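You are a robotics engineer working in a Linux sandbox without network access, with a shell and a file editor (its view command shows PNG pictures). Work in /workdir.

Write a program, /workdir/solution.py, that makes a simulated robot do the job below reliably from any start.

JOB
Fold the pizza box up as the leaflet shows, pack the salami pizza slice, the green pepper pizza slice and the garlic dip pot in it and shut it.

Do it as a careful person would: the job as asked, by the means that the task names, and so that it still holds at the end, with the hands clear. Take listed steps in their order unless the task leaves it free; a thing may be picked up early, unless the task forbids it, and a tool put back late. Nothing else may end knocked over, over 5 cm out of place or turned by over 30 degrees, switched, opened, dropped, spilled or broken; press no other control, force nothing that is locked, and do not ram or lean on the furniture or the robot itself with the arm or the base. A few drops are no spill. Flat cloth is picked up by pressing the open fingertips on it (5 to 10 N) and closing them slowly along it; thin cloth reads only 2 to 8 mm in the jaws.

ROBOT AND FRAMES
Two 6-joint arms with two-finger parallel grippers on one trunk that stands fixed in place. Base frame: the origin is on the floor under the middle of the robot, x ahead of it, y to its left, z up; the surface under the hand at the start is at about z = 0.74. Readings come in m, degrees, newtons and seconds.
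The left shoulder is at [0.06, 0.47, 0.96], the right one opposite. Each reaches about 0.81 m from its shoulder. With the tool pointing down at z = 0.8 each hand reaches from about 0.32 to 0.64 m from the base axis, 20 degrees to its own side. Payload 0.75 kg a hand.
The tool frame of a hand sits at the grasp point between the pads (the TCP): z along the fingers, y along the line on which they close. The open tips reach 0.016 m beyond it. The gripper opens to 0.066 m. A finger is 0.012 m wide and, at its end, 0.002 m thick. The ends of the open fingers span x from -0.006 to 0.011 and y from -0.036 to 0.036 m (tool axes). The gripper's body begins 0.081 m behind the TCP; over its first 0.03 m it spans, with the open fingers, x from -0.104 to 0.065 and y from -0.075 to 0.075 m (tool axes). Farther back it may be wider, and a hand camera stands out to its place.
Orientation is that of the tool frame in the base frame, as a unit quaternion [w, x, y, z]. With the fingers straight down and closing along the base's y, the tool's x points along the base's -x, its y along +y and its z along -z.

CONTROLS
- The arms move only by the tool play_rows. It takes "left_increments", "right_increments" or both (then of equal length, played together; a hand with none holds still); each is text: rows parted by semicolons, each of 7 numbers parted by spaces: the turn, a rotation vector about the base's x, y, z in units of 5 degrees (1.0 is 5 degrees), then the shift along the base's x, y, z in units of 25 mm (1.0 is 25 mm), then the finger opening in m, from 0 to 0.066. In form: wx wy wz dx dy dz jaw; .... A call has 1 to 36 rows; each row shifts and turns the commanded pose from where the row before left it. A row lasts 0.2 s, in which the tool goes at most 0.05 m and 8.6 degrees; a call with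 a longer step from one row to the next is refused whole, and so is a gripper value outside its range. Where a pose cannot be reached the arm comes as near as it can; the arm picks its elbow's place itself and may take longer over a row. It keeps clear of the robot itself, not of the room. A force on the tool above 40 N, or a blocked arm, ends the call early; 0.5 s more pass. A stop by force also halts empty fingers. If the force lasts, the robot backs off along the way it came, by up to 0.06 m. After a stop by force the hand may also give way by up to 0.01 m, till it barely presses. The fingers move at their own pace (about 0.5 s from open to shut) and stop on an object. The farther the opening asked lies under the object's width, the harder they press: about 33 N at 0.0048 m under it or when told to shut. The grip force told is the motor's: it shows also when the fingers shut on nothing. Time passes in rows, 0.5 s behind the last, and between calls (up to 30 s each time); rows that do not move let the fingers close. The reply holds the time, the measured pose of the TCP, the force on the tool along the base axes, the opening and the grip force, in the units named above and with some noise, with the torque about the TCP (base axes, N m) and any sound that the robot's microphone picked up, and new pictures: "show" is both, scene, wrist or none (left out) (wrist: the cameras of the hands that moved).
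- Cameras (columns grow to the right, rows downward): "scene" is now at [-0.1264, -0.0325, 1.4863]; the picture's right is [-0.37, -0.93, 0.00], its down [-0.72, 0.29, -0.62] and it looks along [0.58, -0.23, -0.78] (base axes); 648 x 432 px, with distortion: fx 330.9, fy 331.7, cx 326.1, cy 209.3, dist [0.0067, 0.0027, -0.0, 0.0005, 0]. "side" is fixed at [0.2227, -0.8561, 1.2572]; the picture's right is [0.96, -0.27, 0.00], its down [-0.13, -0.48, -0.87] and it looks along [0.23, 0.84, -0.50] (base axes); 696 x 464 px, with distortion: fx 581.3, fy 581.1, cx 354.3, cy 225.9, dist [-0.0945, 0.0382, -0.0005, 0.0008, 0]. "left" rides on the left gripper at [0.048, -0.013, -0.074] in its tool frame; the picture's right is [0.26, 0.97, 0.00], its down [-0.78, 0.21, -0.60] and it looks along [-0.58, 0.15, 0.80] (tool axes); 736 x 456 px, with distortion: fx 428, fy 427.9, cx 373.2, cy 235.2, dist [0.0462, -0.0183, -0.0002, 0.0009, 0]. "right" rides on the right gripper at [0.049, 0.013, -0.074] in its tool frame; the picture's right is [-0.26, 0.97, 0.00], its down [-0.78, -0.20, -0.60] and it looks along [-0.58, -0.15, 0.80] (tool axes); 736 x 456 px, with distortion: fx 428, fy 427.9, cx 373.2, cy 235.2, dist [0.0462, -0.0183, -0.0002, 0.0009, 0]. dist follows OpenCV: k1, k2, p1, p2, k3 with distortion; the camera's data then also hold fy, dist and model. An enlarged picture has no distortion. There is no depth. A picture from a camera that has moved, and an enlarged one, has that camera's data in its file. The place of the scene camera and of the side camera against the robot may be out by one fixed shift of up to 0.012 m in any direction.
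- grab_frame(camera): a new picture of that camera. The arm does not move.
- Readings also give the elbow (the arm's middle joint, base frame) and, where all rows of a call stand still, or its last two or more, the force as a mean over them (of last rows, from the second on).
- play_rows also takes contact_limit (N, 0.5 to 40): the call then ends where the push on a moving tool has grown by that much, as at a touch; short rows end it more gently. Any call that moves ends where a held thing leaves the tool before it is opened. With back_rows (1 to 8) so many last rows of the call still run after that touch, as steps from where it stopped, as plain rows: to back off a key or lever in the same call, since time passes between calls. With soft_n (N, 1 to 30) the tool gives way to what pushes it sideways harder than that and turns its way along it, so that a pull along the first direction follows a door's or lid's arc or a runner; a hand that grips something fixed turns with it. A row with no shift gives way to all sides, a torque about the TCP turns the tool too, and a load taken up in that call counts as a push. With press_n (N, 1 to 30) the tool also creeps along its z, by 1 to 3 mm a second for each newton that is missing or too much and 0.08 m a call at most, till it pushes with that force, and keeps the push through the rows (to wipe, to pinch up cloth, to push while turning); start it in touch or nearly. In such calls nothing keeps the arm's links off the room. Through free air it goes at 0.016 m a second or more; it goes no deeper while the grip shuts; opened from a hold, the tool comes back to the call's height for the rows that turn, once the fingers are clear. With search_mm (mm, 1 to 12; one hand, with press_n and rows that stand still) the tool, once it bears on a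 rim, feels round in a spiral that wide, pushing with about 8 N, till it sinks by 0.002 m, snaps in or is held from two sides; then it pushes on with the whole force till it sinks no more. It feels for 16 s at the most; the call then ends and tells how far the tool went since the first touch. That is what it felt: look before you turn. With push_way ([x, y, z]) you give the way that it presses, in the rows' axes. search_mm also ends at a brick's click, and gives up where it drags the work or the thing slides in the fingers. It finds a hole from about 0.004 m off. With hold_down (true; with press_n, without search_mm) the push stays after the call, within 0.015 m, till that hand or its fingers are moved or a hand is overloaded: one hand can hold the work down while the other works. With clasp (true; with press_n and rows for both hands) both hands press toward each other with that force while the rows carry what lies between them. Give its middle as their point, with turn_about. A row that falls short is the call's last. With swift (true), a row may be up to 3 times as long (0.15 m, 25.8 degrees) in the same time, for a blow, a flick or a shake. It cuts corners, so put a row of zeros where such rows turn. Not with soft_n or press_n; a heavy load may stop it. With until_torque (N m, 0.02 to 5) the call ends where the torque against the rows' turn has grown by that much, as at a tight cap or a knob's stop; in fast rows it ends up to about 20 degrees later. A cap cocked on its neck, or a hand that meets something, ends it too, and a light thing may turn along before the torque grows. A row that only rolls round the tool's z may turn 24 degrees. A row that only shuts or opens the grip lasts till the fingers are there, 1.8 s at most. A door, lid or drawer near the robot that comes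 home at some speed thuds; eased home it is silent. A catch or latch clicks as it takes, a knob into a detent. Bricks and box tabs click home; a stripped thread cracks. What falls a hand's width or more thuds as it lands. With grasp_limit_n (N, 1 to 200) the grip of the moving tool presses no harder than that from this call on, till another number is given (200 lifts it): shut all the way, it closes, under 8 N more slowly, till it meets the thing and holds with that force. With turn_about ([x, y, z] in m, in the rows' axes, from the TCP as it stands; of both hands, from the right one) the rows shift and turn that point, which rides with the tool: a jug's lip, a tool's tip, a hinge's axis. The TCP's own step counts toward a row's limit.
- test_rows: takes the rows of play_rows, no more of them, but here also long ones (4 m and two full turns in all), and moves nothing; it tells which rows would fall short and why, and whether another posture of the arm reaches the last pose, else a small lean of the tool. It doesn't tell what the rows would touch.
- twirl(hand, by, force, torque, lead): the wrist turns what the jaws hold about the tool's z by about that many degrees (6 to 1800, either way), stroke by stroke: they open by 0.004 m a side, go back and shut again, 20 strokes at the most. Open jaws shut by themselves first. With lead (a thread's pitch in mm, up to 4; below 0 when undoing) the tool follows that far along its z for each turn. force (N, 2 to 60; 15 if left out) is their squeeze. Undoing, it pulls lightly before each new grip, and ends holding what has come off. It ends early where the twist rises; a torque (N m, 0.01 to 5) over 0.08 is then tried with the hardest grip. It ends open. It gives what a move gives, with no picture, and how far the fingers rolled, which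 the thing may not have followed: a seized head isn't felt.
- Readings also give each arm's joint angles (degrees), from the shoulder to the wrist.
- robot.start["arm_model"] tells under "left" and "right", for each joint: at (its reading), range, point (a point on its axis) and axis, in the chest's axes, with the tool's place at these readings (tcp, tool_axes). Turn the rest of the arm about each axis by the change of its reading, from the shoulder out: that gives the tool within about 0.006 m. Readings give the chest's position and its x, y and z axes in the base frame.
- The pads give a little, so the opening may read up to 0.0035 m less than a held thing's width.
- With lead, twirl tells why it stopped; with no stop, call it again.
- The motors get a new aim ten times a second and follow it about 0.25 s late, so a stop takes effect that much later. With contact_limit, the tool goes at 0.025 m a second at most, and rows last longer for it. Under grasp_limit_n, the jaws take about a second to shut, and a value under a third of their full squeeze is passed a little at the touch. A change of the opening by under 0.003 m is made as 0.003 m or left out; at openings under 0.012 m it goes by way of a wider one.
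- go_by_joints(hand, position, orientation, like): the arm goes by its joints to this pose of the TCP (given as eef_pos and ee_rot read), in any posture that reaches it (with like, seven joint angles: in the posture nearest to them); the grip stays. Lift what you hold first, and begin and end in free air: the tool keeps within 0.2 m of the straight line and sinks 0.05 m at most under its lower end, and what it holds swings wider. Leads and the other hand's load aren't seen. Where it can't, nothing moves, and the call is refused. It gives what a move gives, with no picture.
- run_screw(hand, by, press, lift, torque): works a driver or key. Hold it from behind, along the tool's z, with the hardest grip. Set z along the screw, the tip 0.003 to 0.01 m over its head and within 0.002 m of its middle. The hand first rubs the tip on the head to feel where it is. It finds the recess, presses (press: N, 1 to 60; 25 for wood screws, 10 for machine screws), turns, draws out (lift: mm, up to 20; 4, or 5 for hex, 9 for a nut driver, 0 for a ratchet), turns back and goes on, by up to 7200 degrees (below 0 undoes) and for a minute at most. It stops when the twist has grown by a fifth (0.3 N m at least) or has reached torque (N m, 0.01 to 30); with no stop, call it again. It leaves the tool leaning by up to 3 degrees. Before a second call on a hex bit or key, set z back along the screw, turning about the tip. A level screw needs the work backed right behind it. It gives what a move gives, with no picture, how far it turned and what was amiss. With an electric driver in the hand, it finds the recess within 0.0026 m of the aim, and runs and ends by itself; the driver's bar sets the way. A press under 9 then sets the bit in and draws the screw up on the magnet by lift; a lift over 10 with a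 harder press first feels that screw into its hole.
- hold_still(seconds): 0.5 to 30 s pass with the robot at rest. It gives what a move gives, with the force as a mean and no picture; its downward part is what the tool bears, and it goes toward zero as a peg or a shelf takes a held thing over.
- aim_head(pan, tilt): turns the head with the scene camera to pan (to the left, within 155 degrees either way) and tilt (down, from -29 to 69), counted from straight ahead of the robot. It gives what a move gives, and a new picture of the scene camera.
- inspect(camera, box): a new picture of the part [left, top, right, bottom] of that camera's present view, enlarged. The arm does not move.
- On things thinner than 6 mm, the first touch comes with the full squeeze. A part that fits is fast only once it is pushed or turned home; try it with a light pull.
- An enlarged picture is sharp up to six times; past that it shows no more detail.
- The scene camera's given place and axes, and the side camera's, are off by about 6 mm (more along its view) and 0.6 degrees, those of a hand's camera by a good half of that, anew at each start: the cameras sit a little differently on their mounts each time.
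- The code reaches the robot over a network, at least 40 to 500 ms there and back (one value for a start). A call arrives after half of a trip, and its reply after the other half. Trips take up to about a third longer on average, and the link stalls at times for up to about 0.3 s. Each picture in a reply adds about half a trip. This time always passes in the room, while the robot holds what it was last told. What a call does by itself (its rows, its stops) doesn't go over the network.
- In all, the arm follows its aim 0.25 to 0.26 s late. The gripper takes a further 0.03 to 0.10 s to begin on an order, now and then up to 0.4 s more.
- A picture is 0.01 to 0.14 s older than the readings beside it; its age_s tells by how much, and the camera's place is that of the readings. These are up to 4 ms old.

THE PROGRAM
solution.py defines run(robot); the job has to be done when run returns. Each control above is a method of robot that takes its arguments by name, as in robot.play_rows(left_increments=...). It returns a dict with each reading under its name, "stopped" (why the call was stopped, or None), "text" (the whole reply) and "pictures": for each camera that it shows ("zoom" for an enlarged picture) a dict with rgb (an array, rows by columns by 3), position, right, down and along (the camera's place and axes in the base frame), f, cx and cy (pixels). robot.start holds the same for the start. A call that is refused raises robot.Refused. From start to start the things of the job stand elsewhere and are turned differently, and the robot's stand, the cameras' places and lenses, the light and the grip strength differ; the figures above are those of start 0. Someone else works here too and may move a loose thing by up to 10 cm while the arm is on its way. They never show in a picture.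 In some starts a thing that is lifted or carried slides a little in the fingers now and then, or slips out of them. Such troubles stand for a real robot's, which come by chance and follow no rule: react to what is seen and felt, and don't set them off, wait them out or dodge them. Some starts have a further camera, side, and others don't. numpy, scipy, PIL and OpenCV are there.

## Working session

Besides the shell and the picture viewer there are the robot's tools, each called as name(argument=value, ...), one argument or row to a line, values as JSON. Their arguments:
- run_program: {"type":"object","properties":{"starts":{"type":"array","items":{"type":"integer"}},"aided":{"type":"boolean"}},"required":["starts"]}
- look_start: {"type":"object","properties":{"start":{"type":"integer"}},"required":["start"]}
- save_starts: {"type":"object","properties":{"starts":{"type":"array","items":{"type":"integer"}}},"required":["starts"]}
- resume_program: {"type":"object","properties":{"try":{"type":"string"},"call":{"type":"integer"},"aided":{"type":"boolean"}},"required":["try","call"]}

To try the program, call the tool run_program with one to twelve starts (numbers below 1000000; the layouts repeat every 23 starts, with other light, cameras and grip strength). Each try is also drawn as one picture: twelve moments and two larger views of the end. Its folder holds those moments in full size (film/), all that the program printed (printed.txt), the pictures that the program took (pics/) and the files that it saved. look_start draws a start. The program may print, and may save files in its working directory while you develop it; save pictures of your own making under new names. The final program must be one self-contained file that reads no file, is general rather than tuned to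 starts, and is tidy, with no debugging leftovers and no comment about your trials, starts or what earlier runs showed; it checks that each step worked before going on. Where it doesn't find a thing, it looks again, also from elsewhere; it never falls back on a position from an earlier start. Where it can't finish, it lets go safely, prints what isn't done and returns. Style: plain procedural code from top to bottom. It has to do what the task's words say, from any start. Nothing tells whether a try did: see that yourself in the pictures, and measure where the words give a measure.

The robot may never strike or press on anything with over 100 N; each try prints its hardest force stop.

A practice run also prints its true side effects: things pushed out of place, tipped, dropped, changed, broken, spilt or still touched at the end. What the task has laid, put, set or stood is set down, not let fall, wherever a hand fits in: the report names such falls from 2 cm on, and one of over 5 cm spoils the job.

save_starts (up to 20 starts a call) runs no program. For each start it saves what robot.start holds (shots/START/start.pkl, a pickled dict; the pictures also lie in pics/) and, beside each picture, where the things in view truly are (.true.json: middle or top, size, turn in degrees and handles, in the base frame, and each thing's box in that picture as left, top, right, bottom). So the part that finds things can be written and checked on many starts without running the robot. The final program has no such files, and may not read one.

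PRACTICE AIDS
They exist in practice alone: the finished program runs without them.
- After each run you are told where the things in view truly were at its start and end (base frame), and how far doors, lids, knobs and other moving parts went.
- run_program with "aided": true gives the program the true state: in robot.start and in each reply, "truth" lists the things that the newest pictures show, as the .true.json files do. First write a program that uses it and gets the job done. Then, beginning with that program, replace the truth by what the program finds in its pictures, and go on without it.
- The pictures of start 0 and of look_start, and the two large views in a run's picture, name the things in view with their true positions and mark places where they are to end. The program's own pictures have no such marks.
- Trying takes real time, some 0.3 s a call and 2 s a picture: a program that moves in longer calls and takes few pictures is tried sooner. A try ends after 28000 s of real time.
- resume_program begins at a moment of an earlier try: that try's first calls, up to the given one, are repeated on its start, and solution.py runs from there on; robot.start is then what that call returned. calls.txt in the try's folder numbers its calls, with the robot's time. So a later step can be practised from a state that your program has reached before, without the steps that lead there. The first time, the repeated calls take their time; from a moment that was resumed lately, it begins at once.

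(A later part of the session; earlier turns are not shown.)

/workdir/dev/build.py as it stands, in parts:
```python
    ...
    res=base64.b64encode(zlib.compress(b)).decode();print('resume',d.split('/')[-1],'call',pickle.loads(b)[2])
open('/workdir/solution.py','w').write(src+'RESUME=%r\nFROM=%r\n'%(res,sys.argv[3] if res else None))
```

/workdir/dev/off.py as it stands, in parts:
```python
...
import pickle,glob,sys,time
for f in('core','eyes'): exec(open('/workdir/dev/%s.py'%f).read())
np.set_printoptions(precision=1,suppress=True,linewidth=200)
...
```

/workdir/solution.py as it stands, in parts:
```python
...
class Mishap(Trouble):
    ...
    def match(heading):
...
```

```bash
cd /workdir; python3 anom.py 050 4 | grep -v "   cal" | sed "s/{'edge.*}//" | cut -c1-160; grep -h "back wall [0-9]" runs/050_start*/log.txt | awk '{for(i=1;i<=NF;i++) if($i=="wall"&&$(i-1)=="back") printf "%s %s | ",$(i+1),$(i+3)} END{print ""}' | fold -w 200 | head -8; grep -c " low r" runs/050_start*/log.txt | tr '\n' ' ' | sed 's/runs.050_start//g; s/.log.txt//g'
```

```text
== 050_start49 share [(0.84, '597'), (0.88, '295')] err [(np.float64(1.6), '595')]  foodmin 0.55
   320 front wall 89/89 wall top 89/80 inner wall 90/98
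== 050_start57 share [(0.67, '537'), (0.76, '53')] err [(np.float64(3.6), '542')]  foodmin 0.6
   284 front wall 89/89 wall top 85/80 inner wall 111/98
   567 back wall 88/87 lid 92/92 flap 77/87
== 050_start58 share [(0.78, '546'), (0.78, '551')] err [(np.float64(2.3), '527')]  foodmin 0.59
   290 front wall 90/89 wall top 89/80 inner wall 89/98
== 050_start59 share [(0.75, '555'), (0.87, '138')] err [(np.float64(1.5), '563')]  foodmin 0.59
== 050_start60 share [(0.62, '544'), (0.82, '557')] err [(np.float64(2.2), '544')]  foodmin 0.58
   544 back wall 85/72 lid 7/23
== 050_start61 share [(0.86, '157'), (0.87, '105')] err [(np.float64(2.0), '535')]  foodmin 0.61
   288 front wall 90/89 wall top 89/80 inner wall 89/98
== 050_start62 share [(0.71, '513'), (0.72, '51')] err [(np.float64(3.0), '526')]  foodmin 0.52
   277 front wall 90/89 wall top 105/80 inner wall 85/98
== 050_start63 share [(0.68, '525'), (0.91, '533')] err [(np.float64(1.3), '95')]  foodmin 0.61
   289 front wall 90/89 wall top 89/80 inner wall 89/98
   525 back wall 84/77 lid 7/16
   550 back wall 89/87 lid 91/93 flap 75/86
== 050_start64 share [(0.76, '543'), (0.84, '242')] err [(np.float64(3.6), '543')]  foodmin 0.6
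   244 far side 79/89
   247 far side 79/89
   303 front wall 88/89 wall top 89/80 inner wall 90/98
== 050_start65 share [(0.74, '561'), (0.89, '287')] err [(np.float64(2.0), '573')]  foodmin 0.4
   312 front wall 89/89 wall top 93/80 inner wall 102/98
   588 back wall 89/87 lid 92/93 flap 76/86
== 050_start66 share [(0.84, '262'), (0.86, '58')] err [(np.float64(2.1), '544')]  foodmin 0.6
   286 front wall 89/89 wall top 89/80 inner wall 90/98
== 050_start67 share [(0.75, '538'), (0.81, '555')] err [(np.float64(2.2), '543')]  foodmin 0.52
   280 front wall 90/89 wall top 92/80 inner wall 99/98
12/11 0/0 | 79/79 11/11 | 91/90 65/66 | 88/87 92/92 | 12/9 0/-1 | 73/76 15/10 | 89/90 69/67 | 88/87 92/92 | 10/10 3/2 | 78/78 15/14 | 91/90 66/66 | 88/87 92/93 | 12/9 0/3 | 80/76 12/16 | 90/90 66/65 |
 88/87 92/92 | 10/9 4/6 | 85/72 7/23 | 91/90 69/69 | 89/87 92/93 | 11/11 2/2 | 78/78 15/14 | 90/90 69/67 | 87/87 92/91 | 12/10 0/0 | 78/77 11/11 | 90/90 67/66 | 88/87 93/93 | 10/10 3/3 | 84/77 7/16 | 
91/90 66/67 | 89/87 91/93 | 10/11 4/2 | 78/78 15/14 | 93/90 66/68 | 88/87 93/93 | 10/10 4/3 | 80/76 12/17 | 91/90 66/66 | 89/87 92/93 | 12/10 0/0 | 78/77 11/11 | 89/90 70/68 | 89/87 91/92 | 12/11 0/0 
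| 79/79 11/11 | 90/90 67/66 | 89/87 92/94 | 
49:0 57:0 58:0 59:0 60:0 61:0 62:0 63:0 64:0 65:0 66:0 67:0 
```

```bash
cd /workdir/dev && cat > finalize.py <<'E'
# core + eyes + job without the development lines -> solution.py
import re,ast
src=''.join(open('/workdir/dev/%s.py'%f).read() for f in('core','eyes','job'))
out=[];lines=src.split('\n')
for k,l in enumerate(lines):
    if re.match(r"\s*(st\(|note\(|rep\(|peek\(|seen\(|seen_food\(|D\['tag'\]=)",l): continue
    out.append(l)
src='\n'.join(out)
src=re.sub(r'\n{4,}','\n\n\n',src).rstrip('\n')+'\n'
head='''"""Folds a pizza box from its flat blank, packs two slices and a dip pot in it and shuts it."""

'''
src=head+src
tree=ast.parse(src)
defined={n.name for n in tree.body if isinstance(n,(ast.FunctionDef,ast.ClassDef))}
for n in tree.body:
    if isinstance(n,ast.Assign): defined|={x.id for t in n.targets for x in ast.walk(t) if isinstance(x,ast.Name)}
used={x.id for x in ast.walk(tree) if isinstance(x,ast.Name) and isinstance(x.ctx,ast.Load)}
print('unused globals',defined-used-{'run'})
import builtins
local={x.id for x in ast.walk(tree) if isinstance(x,ast.Name) and isinstance(x.ctx,ast.Store)}|{a.arg for a in ast.walk(tree) if isinstance(a,ast.arg)}|{n.name for n in ast.walk(tree) if isinstance(n,(ast.FunctionDef,ast.ExceptHandler))}|{(a.asname or a.name) for n in ast.walk(tree) if isinstance(n,(ast.Import,ast.ImportFrom)) for a in n.names}
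print('undefined',used-defined-local-set(dir(builtins)))
for f in tree.body:
    if isinstance(f,ast.FunctionDef):
        st={x.id for x in ast.walk(f) if isinstance(x,ast.Name) and isinstance(x.ctx,ast.Store)}|{a.arg for a in ast.walk(f) if isinstance(a,ast.arg)}
        ld={x.id for x in ast.walk(f) if isinstance(x,ast.Name) and isinstance(x.ctx,ast.Load)}
        if st-ld-{'_'}: print('unused in',f.name,st-ld-{'_'})
print('long',[k+1 for k,l in enumerate(src.split('\n')) if len(l)>120],'lines',src.count('\n'))
open('/workdir/solution.py','w').write(src)
E
python3 finalize.py; grep -n "#" ../solution.py | grep -v "# ----" | cut -c1-150
```

```text
unused globals set()
undefined set()
long [328, 329, 330, 1217, 1435] lines 1502
11:# Lengths are in mm, angles in degrees, forces in N. Places are given in the
12:# table frame: the base frame, raised to the table's top.
23:S = {}      # what is known of the room
24:ARM = {}    # what is known of each arm
236:            # Card has only slid between the jaws: go on from that row.
301:# The box's frame has its origin on the table under the middle of the floor;
302:# x points to the far side wall, y to the front wall. A panel is given by its
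303:# parent, a point on its crease, the way it reaches from there and its outline.
656:# Hues, as they differ from the card's, and how much they vary.
808:# What a hand camera looks at (y on the blank), from how far, and the tool's lean, cant and roll.
883:        # The fingertips slip on the card, so they go somewhat farther than it is to go.
1090:    # The three folds and the push along x and z, stage by stage.
1169:    # A back ear that stays short of square rubs on the back wall as this comes up.
1210:    # The flap has to stay short of upright: its spring against the inner wall is what keeps the lid shut.
1216:# Where each thing goes in the box: x, y and the way a slice points.
```

```bash
cd /workdir; ls; wc -l solution.py; awk 'length>120{print FILENAME": "FNR": "length}' solution.py dev/core.py dev/eyes.py dev/job.py; cat dev/finalize.py
```

```text
anom.py
dev
fz.py
geo.py
last.sh
lg.sh
m.png
mont.py
pics
runs
shots
solution.py
start0
summ.py
tc.py
tr.py
1502 solution.py
solution.py: 328: 122
solution.py: 329: 132
solution.py: 330: 122
solution.py: 1217: 122
solution.py: 1435: 123
dev/core.py: 326: 122
dev/core.py: 327: 132
dev/core.py: 328: 122
dev/job.py: 542: 122
dev/job.py: 777: 123
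# core + eyes + job without the development lines -> solution.py
import re,ast
src=''.join(open('/workdir/dev/%s.py'%f).read() for f in('core','eyes','job'))
out=[];lines=src.split('\n')
for k,l in enumerate(lines):
    if re.match(r"\s*(st\(|note\(|rep\(|peek\(|seen\(|seen_food\(|D\['tag'\]=)",l): continue
    out.append(l)
src='\n'.join(out)
src=re.sub(r'\n{4,}','\n\n\n',src).rstrip('\n')+'\n'
head='''"""Folds a pizza box from its flat blank, packs two slices and a dip pot in it and shuts it."""

'''
src=head+src
tree=ast.parse(src)
defined={n.name for n in tree.body if isinstance(n,(ast.FunctionDef,ast.ClassDef))}
for n in tree.body:
    if isinstance(n,ast.Assign): defined|={x.id for t in n.targets for x in ast.walk(t) if isinstance(x,ast.Name)}
used={x.id for x in ast.walk(tree) if isinstance(x,ast.Name) and isinstance(x.ctx,ast.Load)}
print('unused globals',defined-used-{'run'})
import builtins
local={x.id for x in ast.walk(tree) if isinstance(x,ast.Name) and isinstance(x.ctx,ast.Store)}|{a.arg for a in ast.walk(tree) if isinstance(a,ast.arg)}|{n.name for n in ast.walk(tree) if isinstance(n,(ast.FunctionDef,ast.ExceptHandler))}|{(a.asname or a.name) for n in ast.walk(tree) if isinstance(n,(ast.Import,ast.ImportFrom)) for a in n.names}
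print('undefined',used-defined-local-set(dir(builtins)))
for f in tree.body:
    if isinstance(f,ast.FunctionDef):
        st={x.id for x in ast.walk(f) if isinstance(x,ast.Name) and isinstance(x.ctx,ast.Store)}|{a.arg for a in ast.walk(f) if isinstance(a,ast.arg)}
        ld={x.id for x in ast.walk(f) if isinstance(x,ast.Name) and isinstance(x.ctx,ast.Load)}
        if st-ld-{'_'}: print('unused in',f.name,st-ld-{'_'})
print('long',[k+1 for k,l in enumerate(src.split('\n')) if len(l)>120],'lines',src.count('\n'))
open('/workdir/solution.py','w').write(src)
```

```bash
cd /workdir; sed -n 1,520p solution.py
```

```text
"""Folds a pizza box from its flat blank, packs two slices and a dip pot in it and shuts it."""

import re

import cv2
import numpy as np
from scipy.ndimage import map_coordinates
from scipy.optimize import least_squares
from scipy.spatial.transform import Rotation

# Lengths are in mm, angles in degrees, forces in N. Places are given in the
# table frame: the base frame, raised to the table's top.
TABLE = 740.0
HANDS = ("left", "right")
X, Y, Z = np.eye(3)
WORLD = np.eye(4)

JOINTS = [0, 1, 3, 4, 5, 6]
STIFFNESS = np.array([80, 250, 225, 38, 110, 20]) * 1000.0
FRICTION_LAG = np.array([0.18, 0.68, 0.45, 0.08, 0.1, 0.27])
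OPEN = 66.0

S = {}      # what is known of the room
ARM = {}    # what is known of each arm


class Trouble(Exception):
    """The job cannot go on."""


class Mishap(Trouble):
    """A move went wrong; it is worth another try."""


# ---------------------------------------------------------------- geometry

def turn(axis, angle=1.0):
    return cv2.Rodrigues(np.radians(np.array(axis, float) * angle))[0]


def turn_of(R):
    return np.degrees(Rotation.from_matrix(R).as_rotvec())


def unit(v):
    return np.array(v, float) / np.linalg.norm(v)


def sin(a):
    return np.sin(np.radians(a))


def cos(a):
    return np.cos(np.radians(a))


def frame(origin, R=np.eye(3)):
    T = np.eye(4)
    T[:3, :3], T[:3, 3] = R, origin
    return T


def apply(T, points):
    return np.array(points, float) @ T[:3, :3].T + T[:3, 3]


def unapply(T, points):
    return (np.array(points, float) - T[:3, 3]) @ T[:3, :3]


def apart(a, b, points=((0, 150, 0), (0, -300, 0))):
    """How far these points, by default the blank's two ends, differ between two frames."""
    return np.linalg.norm(apply(a, points) - apply(b, points), axis=1).max()


def tool(along, closing):
    z = unit(along)
    y = unit(closing - z * np.dot(closing, z))
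    return np.array([np.cross(y, z), y, z]).T


# -------------------------------------------------------------------- arms

def kinematics(hand, q):
    """Place, axes and Jacobian (per radian) of the TCP at six joint angles."""
    model = ARM[hand]["model"]
    R, t, points, axes = np.eye(3), S["chest"], [], []
    for angle, j in zip(q, JOINTS):
        axis, point = unit(model["axis"][j]), np.array(model["point"][j]) * 1000
        points.append(R @ point + t)
        axes.append(R @ axis)
        Q = turn(axis, angle - model["at"][j])
        R, t = R @ Q, t + R @ (point - Q @ point)
    p = R @ model["tcp"] * 1000 + t
    jacobian = np.vstack([np.cross(axes, p - np.array(points)).T, np.transpose(axes)])
    return p, R @ np.transpose(model["tool_axes"]), jacobian


def solve_joints(hand, p, R, q):
    weight = np.array([0.001] * 3 + [1] * 3)
    q = np.array(q, float)
    for _ in range(40):
        p1, R1, jacobian = kinematics(hand, q)
        miss = np.r_[p - p1, np.radians(turn_of(R @ R1.T))] * weight
        if np.abs(miss).max() < 5e-5:
            break
        J = jacobian * weight[:, None]
        step = np.degrees(np.linalg.solve(J.T @ J + 1e-4 * np.eye(6), J.T @ miss))
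        q += step * min(1, 20 / np.abs(step).max())
        q[2] = max(q[2], 2)
    return q


def read_pose(hand):
    w, *v = S["reply"][hand + "_ee_rot"]
    p = np.array(S["reply"][hand + "_eef_pos"]) * 1000 - Z * TABLE
    return p, Rotation.from_quat([*v, w]).as_matrix()


def read_joints(hand):
    q = np.array(S["reply"][hand + "_joint angles"])[JOINTS]
    return solve_joints(hand, *read_pose(hand), q)


def pose(hand):
    return kinematics(hand, read_joints(hand) + ARM[hand]["offset"])[:2]


def gap(hand):
    return S["reply"][hand + "_finger_gap"] * 1000


def where(hand, tip, T=WORLD):
    p, R = pose(hand)
    return unapply(T, p + R @ tip)


def fingertip(side, jaw=OPEN):
    return np.array([1, side * jaw / 2, 16.0])


MID_TIP = fingertip(0)


def way(T, point, R, jaw, tip=MID_TIP, force=(0, 0, 0)):
    """A waypoint: the tool's point `tip` is at `point` of frame T and pushes with `force`."""
    Q = T[:3, :3]
    return dict(point=apply(T, point), R=Q @ R, jaw=jaw, tip=np.array(tip, float),
                force=Q @ np.array(force, float))


def tcp_of(w):
    return w["point"] - w["R"] @ w["tip"]


def take_stock(hand):
    """Makes the pose that the hand has reached its aim."""
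    arm = ARM[hand]
    arm["q"] = read_joints(hand) + arm["offset"]
    arm["bias"] = np.zeros(6)
    arm["aim"] = way(WORLD, *pose(hand), arm["aim"]["jaw"], np.zeros(3))


def lose_track(hand):
    """What the motors aim at is not known any more; the reading has to stand in till `regain_track`."""
    ARM[hand].update(sent=read_pose(hand), q=read_joints(hand) + ARM[hand]["offset"], adrift=True)


def regain_track(hand, p, R, q):
    """Sends the arm to a pose by its joints, in the posture nearest to q."""
    control("go_by_joints", hand=hand, position=((p + Z * TABLE) / 1000).tolist(),
            orientation=np.roll(Rotation.from_matrix(R).as_quat(), 1).tolist(), like=np.insert(q, 2, 0).tolist())
    ARM[hand].update(sent=(p, R), adrift=False)


def between(a, b, share):
    mix = {k: a[k] + (b[k] - a[k]) * share for k in ("point", "jaw", "tip", "force")}
    return dict(mix, R=turn(turn_of(b["R"] @ a["R"].T), share) @ a["R"])


def row_for(hand, w):
    """The row that brings the hand to w, allowing for the joints' friction, sag and give."""
    arm = ARM[hand]
    q = solve_joints(hand, tcp_of(w), w["R"], arm["q"])
    arm["drift"] = np.clip(arm["drift"] + (q - arm["q"]) / 0.1, -1, 1)
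    arm["q"], arm["aim"] = q, w
    _, R, jacobian = kinematics(hand, q)
    sag = np.array([0, -0.55, -0.95, jacobian[3:, 3] @ np.cross(R[:, 2], Z), 0, 0])
    load = jacobian.T @ np.r_[w["force"], np.cross(R @ w["tip"], w["force"])]
    q = q - arm["offset"] + arm["bias"] + FRICTION_LAG * arm["drift"] + sag + np.degrees(load / STIFFNESS)
    p, R, _ = kinematics(hand, q)
    p0, R0 = arm["sent"]
    spin, shift = turn_of(R @ R0.T), p - p0
    spin *= 8.5 / max(8.5, np.linalg.norm(spin))
    shift *= 49 / max(49, np.linalg.norm(shift))
    arm["sent"] = (p0 + shift, turn(spin) @ R0)
    return " ".join("%.4f" % v for v in [*spin / 5, *shift / 25, np.clip(w["jaw"], 0, OPEN) / 1000])


def control(name, **arguments):
    reply = getattr(S["robot"], name)(**arguments)
    if "left_eef_pos" in reply:
        S["reply"] = reply
    return reply


def move(ways, step=30, rest=1, **options):
    """Takes one hand or both through their waypoints, leg by leg together."""
    paths = {hand: [ARM[hand]["aim"]] for hand in ways}
    for leg in range(max(map(len, ways.values()))):
        ends, count = {}, 1
        for hand in ways:
            a, b = paths[hand][-1], ways[hand][min(leg, len(ways[hand]) - 1)]
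            a = dict(a, point=tcp_of(a) + a["R"] @ b["tip"], tip=b["tip"]) \
                if np.linalg.norm(a["tip"] - b["tip"]) > abs(a["jaw"] - b["jaw"]) / 2 + 0.1 else a
            ends[hand] = a, b
            count = max(count, np.linalg.norm(b["point"] - a["point"]) / step,
                        np.linalg.norm(turn_of(b["R"] @ a["R"].T)) / min(7, step),
                        np.linalg.norm(b["force"] - a["force"]) / 4)
        count = int(np.ceil(count))
        for hand in ways:
            paths[hand] += [between(*ends[hand], (k + 1) / count) for k in range(count)]
    paths = {hand: path[1:] + path[-1:] * rest for hand, path in paths.items()}
    while any(paths.values()):
        rows = {hand + "_increments": ";".join(row_for(hand, w) for w in path[:36]) for hand, path in paths.items()}
        reply, done = control("play_rows", **rows, **options), 36
        stopped = reply["stopped"] or "out of reach" in reply["text"] and "a pose was out of reach"
        if stopped:
            hands = HANDS if reply["stopped"] else list(paths)
            for hand in hands:
                lose_track(hand)
            if "left the tool" not in stopped or S["way back"]:
                for hand in hands:
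                    take_stock(hand)
                raise Mishap(stopped)
            # Card has only slid between the jaws: go on from that row.
            done = int(re.search(r"row (\d+)", stopped).group(1))
            for path in paths.values():
                path.insert(done, path[done - 1])
        paths = {hand: path[done:] for hand, path in paths.items()}


def go(hand, *ways, **options):
    move({hand: list(ways)}, **options)


def posture_for(hand, w):
    q = solve_joints(hand, tcp_of(w), w["R"], [45, 20, 90, 0, 60, 0])
    q[5] = (q[5] + 180) % 360 - 180
    return q


def swing(hand, w):
    """Waypoints to w through free air, by the joints, so that the wrist stays within its range."""
    start, end = ARM[hand]["q"], posture_for(hand, w)
    count = int(np.abs(end - start).max() / 20) + 1
    low = min(tcp_of(w)[2], tcp_of(ARM[hand]["aim"])[2])
    ways = []
    for k in range(1, count):
        p, R, _ = kinematics(hand, start + (end - start) * k / count)
        ways.append(way(WORLD, [p[0], p[1], max(p[2], low)], R, w["jaw"], np.zeros(3)))
    return ways + [w]


def travel(hand, w, *then, **options):
    go(hand, *swing(hand, w), *then, **options)


def miss(hand):
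    aim = ARM[hand]["aim"]
    return aim["point"] - where(hand, aim["tip"])


def settle(*hands, within=1.2):
    """Removes what is left of the error in free air."""
    for _ in range(3):
        hands = [hand for hand in hands if np.linalg.norm(miss(hand)) > within]
        if not hands:
            return
        for hand in hands:
            arm = ARM[hand]
            q = read_joints(hand) + arm["offset"]
            arm["bias"] = 0.7 * arm["bias"] + np.clip(arm["q"] - q, -2, 2) * 0.7
            arm["q"] = q
        move({hand: [ARM[hand]["aim"]] for hand in hands}, rest=2)


def wake(robot):
    S.update({"robot": robot, "reply": robot.start, "colours": {}, "folds": dict.fromkeys(PANELS, 0), "way back": []})
    S["chest"] = np.array(robot.start["chest position"]) * 1000 - Z * TABLE
    for hand, side in zip(HANDS, (1, -1)):
        ARM[hand] = dict(model=robot.start["arm_model"][hand], side=side, offset=np.zeros(6),
                         drift=np.zeros(6), aim=dict(jaw=OPEN))
        ARM[hand]["mount"] = np.linalg.inv(frame(*read_pose(hand))) @ told_place(robot.start["pictures"][hand])
        ARM[hand]["mount error"] = np.zeros(6)
        take_stock(hand)
        lose_track(hand)


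# --------------------------------------------------------------- the blank
# The box's frame has its origin on the table under the middle of the floor;
# x points to the far side wall, y to the front wall. A panel is given by its
# parent, a point on its crease, the way it reaches from there and its outline.

CARD = 3.0


def mirrored(outline):
    return [(-x, y) for x, y in outline[::-1]]


def whole(half):
    return half + mirrored(half)


PANELS = {
    "floor": (None, (0, 0), 0, whole([(91.5, -96.6), (91.5, 96.6)])),
    "front wall": ("floor", (0, 96.6), 90, whole([(92.5, 96.6), (92.5, 145.5)])),
    "wall top": ("front wall", (0, 145.5), 90, whole([(89, 145.5), (89, 152.2)])),
    "inner wall": ("wall top", (0, 152.2), 90, whole([(88.7, 152.2), (86, 200.2), (68, 200.2), (66, 203.1),
                                                      (34, 203.1), (32, 200.2)])),
    "back wall": ("floor", (0, -96.6), -90, whole([(91.3, -145.6), (91.3, -96.6)])),
    "lid": ("back wall", (0, -145.6), -90, whole([(87, -328.8), (87, -145.6)])),
    "flap": ("lid", (0, -328.8), -90, whole([(70.5, -368.3), (81.5, -328.8)])),
}
for name, parent, (x, y), heading, outline in [
        ("side", "floor", (91.5, 0), 0, [(91.5, -93.6), (140.6, -93.6), (140.6, 93.6), (91.5, 93.6)]),
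        ("front ear", "%s side", (117, 93.2), 90, [(95, 93.6), (138.8, 93.6), (138.8, 133), (128.5, 153.5), (95, 153.5)]),
        ("back ear", "%s side", (117, -93.2), -90, [(94.5, -149.3), (128.5, -149.3), (138.5, -130), (138.5, -93.6), (94.5, -93.6)]),
        ("wing", "lid", (87, -251), 0, [(87, -321), (128, -305.5), (128, -197), (118.5, -176), (109, -163), (101, -156.5),
                                        (95, -153.5), (87, -152)])]:
    PANELS["far " + name] = (parent.replace("%s", "far"), (x, y), heading, outline)
    PANELS["near " + name] = (parent.replace("%s", "near"), (-x, y), 180 - heading, mirrored(outline))
EARS = [name for name in PANELS if name.endswith(" ear")]


def crease_on_blank(name):
    _, point, heading, _ = PANELS[name]
    return frame([*point, CARD / 2], turn(Z, heading))


def panel_frame(name, box, folds):
    """Takes points of the flat blank to where they are with the box and its folds as given."""
    if name == "floor":
        return box
    C = crease_on_blank(name)
    return panel_frame(PANELS[name][0], box, folds) @ C @ frame([0, 0, 0], turn(Y, -folds[name])) @ np.linalg.inv(C)


def crease(name):
    """A crease's frame: y along it, x the way its panel reaches when open, z the way it folds."""
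    return panel_frame(PANELS[name][0], S["box"], S["folds"]) @ crease_on_blank(name)


# ------------------------------------------------------------------ seeing

def lens(picture):
    K = [[picture["f"], 0, picture["cx"]], [0, picture.get("fy", picture["f"]), picture["cy"]], [0, 0, 1]]
    return np.array(K, float), np.array(picture.get("dist", np.zeros(5)), float)


def told_place(picture):
    u, _, v = np.linalg.svd(np.transpose([picture[k] for k in ("right", "down", "along")]))
    return frame(np.array(picture["position"]) * 1000 - Z * TABLE, u @ v)


def slight(x):
    return frame(x[:3], turn(x[3:6]))


def eye_of(picture):
    """Where the camera truly stood, as far as the calibration tells."""
    if picture["camera"] == "scene":
        return S["head"] @ told_place(picture)
    arm = ARM[picture["camera"]]
    p, R, _ = kinematics(picture["camera"], picture["joints"] + arm["offset"])
    return frame(p, R) @ arm["mount"] @ slight(arm["mount error"])


def rays_of(picture, pixels):
    flat = cv2.undistortPoints(np.array(pixels, float).reshape(-1, 1, 2), *lens(picture))[:, 0]
    return np.c_[flat, np.ones(len(flat))]


def pixels_of(picture, points):
    seen = unapply(eye_of(picture), points).reshape(-1, 3)
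    K, dist = lens(picture)
    if not dist.any():
        return seen[:, :2] / seen[:, 2:] * np.diag(K)[:2] + K[:2, 2]
    return cv2.projectPoints(seen, np.zeros(3), np.zeros(3), K, dist)[0][:, 0]


def on_level(eye, rays, height=0):
    ways = rays @ eye[:3, :3].T
    return eye[:3, 3] + ways * (height - eye[2, 3]) / np.minimum(ways[:, 2:], -0.02)


def sample(image, pixels):
    return map_coordinates(image, np.moveaxis(pixels, -1, 0)[::-1], order=1, mode="nearest")


def photo(camera, box=None):
    if box is None:
        picture = control("grab_frame", camera=camera)["pictures"][camera]
    else:
        picture = control("inspect", camera=camera, box=box)["pictures"]["zoom"]
    return develop(dict(picture, camera=camera, joints=read_joints(camera) if camera in HANDS else None))


def develop(picture):
    rgb = cv2.GaussianBlur(picture["rgb"].astype(np.float32), (0, 0), 1) + 4
    picture["hue"] = np.log(rgb[..., [0, 2]] / rgb[..., 1:2])
    picture["light"], picture["size"] = rgb.mean(2), rgb.shape[1::-1]
    return picture


def close_up(points, margin=25):
    """The scene camera's enlarged picture of these points."""
    whole_view = S["overview"]
    pixels = pixels_of(whole_view, points)
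    margin *= whole_view["f"] / 900
    size = np.array(whole_view["size"])
    low, high = np.clip(pixels.min(0) - margin, 0, size - 20), np.clip(pixels.max(0) + margin, 20, size)
    return photo("scene", [int(v) for v in (*low, *high)])


def grid_of(picture, pitch):
    rows, columns = picture["light"].shape
    return np.mgrid[pitch // 2:columns:pitch, pitch // 2:rows:pitch].reshape(2, -1).T


def learn_colours(pictures):
    """The hues of table and card in this camera: the two that fill the work area."""
    hues = []
    for picture in pictures:
        u, v = grid_of(picture, 4).T
        x, y, _ = on_level(eye_of(picture), rays_of(picture, np.c_[u, v])).T
        lit = picture["light"][v, u] > 0.5 * np.percentile(picture["light"], 80)
        hues.append(picture["hue"][v, u][lit & (x > 280) & (x < 590) & (y > -250) & (y < 450)])
    hues = np.vstack(hues)
    split = np.percentile(hues[:, 0], [3, 90]).mean()
    S["colours"][pictures[0]["camera"]] = [np.median(hues[k], axis=0) for k in (hues[:, 0] < split, hues[:, 0] > split)]


def survey(picture):
    """Finds rays to card, to bare table and to the border between the two."""
    table, card = S["colours"][picture["camera"]]
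    span = card - table
    tint = (picture["hue"] - table) @ span / (span @ span)
    stray = np.abs((picture["hue"] - table) @ [-span[1], span[0]]) / (span @ span)
    known = (picture["light"] > 0.42 * np.percentile(picture["light"], 80)) & (stray < 0.4)
    kind = known * ((np.abs(tint - 1) < 0.35) * 1.0 - (np.abs(tint) < 0.35))
    picture["kind"] = kind
    spots = grid_of(picture, picture.get("pitch", 14))
    kinds = kind[spots[:, 1], spots[:, 0]]
    smooth = cv2.GaussianBlur(tint, (0, 0), 1)
    slope = np.stack(np.gradient(smooth)[::-1], -1)
    inside = (smooth > 0.5).astype(np.uint8)
    v, u = np.nonzero((inside - cv2.erode(inside, np.ones((3, 3), np.uint8)))[6:-6, 6:-6])
    v, u = v + 6, u + 6
    steep = np.maximum(np.linalg.norm(slope[v, u], axis=1), 0.02)[:, None]
    inward = slope[v, u] / steep
    border = np.c_[u, v] - inward * np.clip((smooth[v, u][:, None] - 0.5) / steep, 0, 1.5)
    border = border[(sample(kind, border + 7 * inward) > 0.9) & (sample(kind, border - 5 * inward) < -0.9)]
    border = border[::len(border) // 700 + 1]
    picture["areas"] = rays_of(picture, spots[kinds != 0]), kinds[kinds != 0]
    picture["border"] = rays_of(picture, border) if len(border) else np.zeros((0, 3))
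    return picture


def corners_of(name, box, folds):
    """A panel's corners, on its outer face and on its inner one."""
    outline = np.array(PANELS[name][3], float)
    faces = [np.c_[outline, np.full(len(outline), z)] for z in (0, CARD)]
    return apply(panel_frame(name, box, folds), faces)


def all_corners():
    return np.vstack([corners_of(name, S["box"], S["folds"])[0] for name in PANELS])


def silhouette(picture):
    """Signed distance on the table, in the box's frame, from what the box hides from the camera."""
    eye = unapply(S["box"], eye_of(picture)[:3, 3])
    mask = np.zeros((1600, 1200), np.uint8)
    for name in PANELS:
        corners = corners_of(name, WORLD, S["folds"])
        cast = eye + (corners - eye) * eye[2] / np.maximum(eye[2] - corners[..., 2:], 1)
        outer, inner = np.int32(np.round((cast[..., :2] + [300, 480]) * 32))
        sides = np.stack([outer, inner, np.roll(inner, 1, 0), np.roll(outer, 1, 0)], 1)
        for polygon in (outer, inner, *sides):
            cv2.fillPoly(mask, [polygon], 1, shift=4)
    mask = cv2.morphologyEx(mask, cv2.MORPH_CLOSE, np.ones((7, 7), np.uint8))
    outside, inside = (cv2.distanceTransform(m, cv2.DIST_L2, 5) for m in (1 - mask, mask))
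    return np.where(mask, 1 - inside, outside) / 2


def distances(picture, field, box, rays):
    spots = (unapply(box, on_level(eye_of(picture), rays))[:, :2] + [300, 480]) * 2
    return sample(field, spots)


def misfit(picture, field, box, tolerance):
    """How far the box misses the picture: by areas while the tolerance is wide, else by its border."""
    if tolerance <= 4:
        return distances(picture, field, box, picture["border"])
    rays, kinds = picture["areas"]
    return np.maximum(0, distances(picture, field, box, rays) * kinds)


def best_fit(misfits, x, tolerance, trust=0.1):
    """Robust least squares; x counts in units of its expected spread. Returns x and what is left."""
    for _ in range(12):
        off = misfits(x)
        slopes = np.array([(misfits(x + d) - off) / 0.02 for d in 0.02 * np.eye(len(x))])
        weighted = slopes * trust / (tolerance ** 2 + off ** 2)
        step = np.linalg.solve(weighted @ slopes.T + np.eye(len(x)), -weighted @ off - x)
        x = x + step * min(1.5, 1.5 / max(np.abs(step).max(), 1e-9))
        if np.abs(step).max() < 0.004:
            break
```

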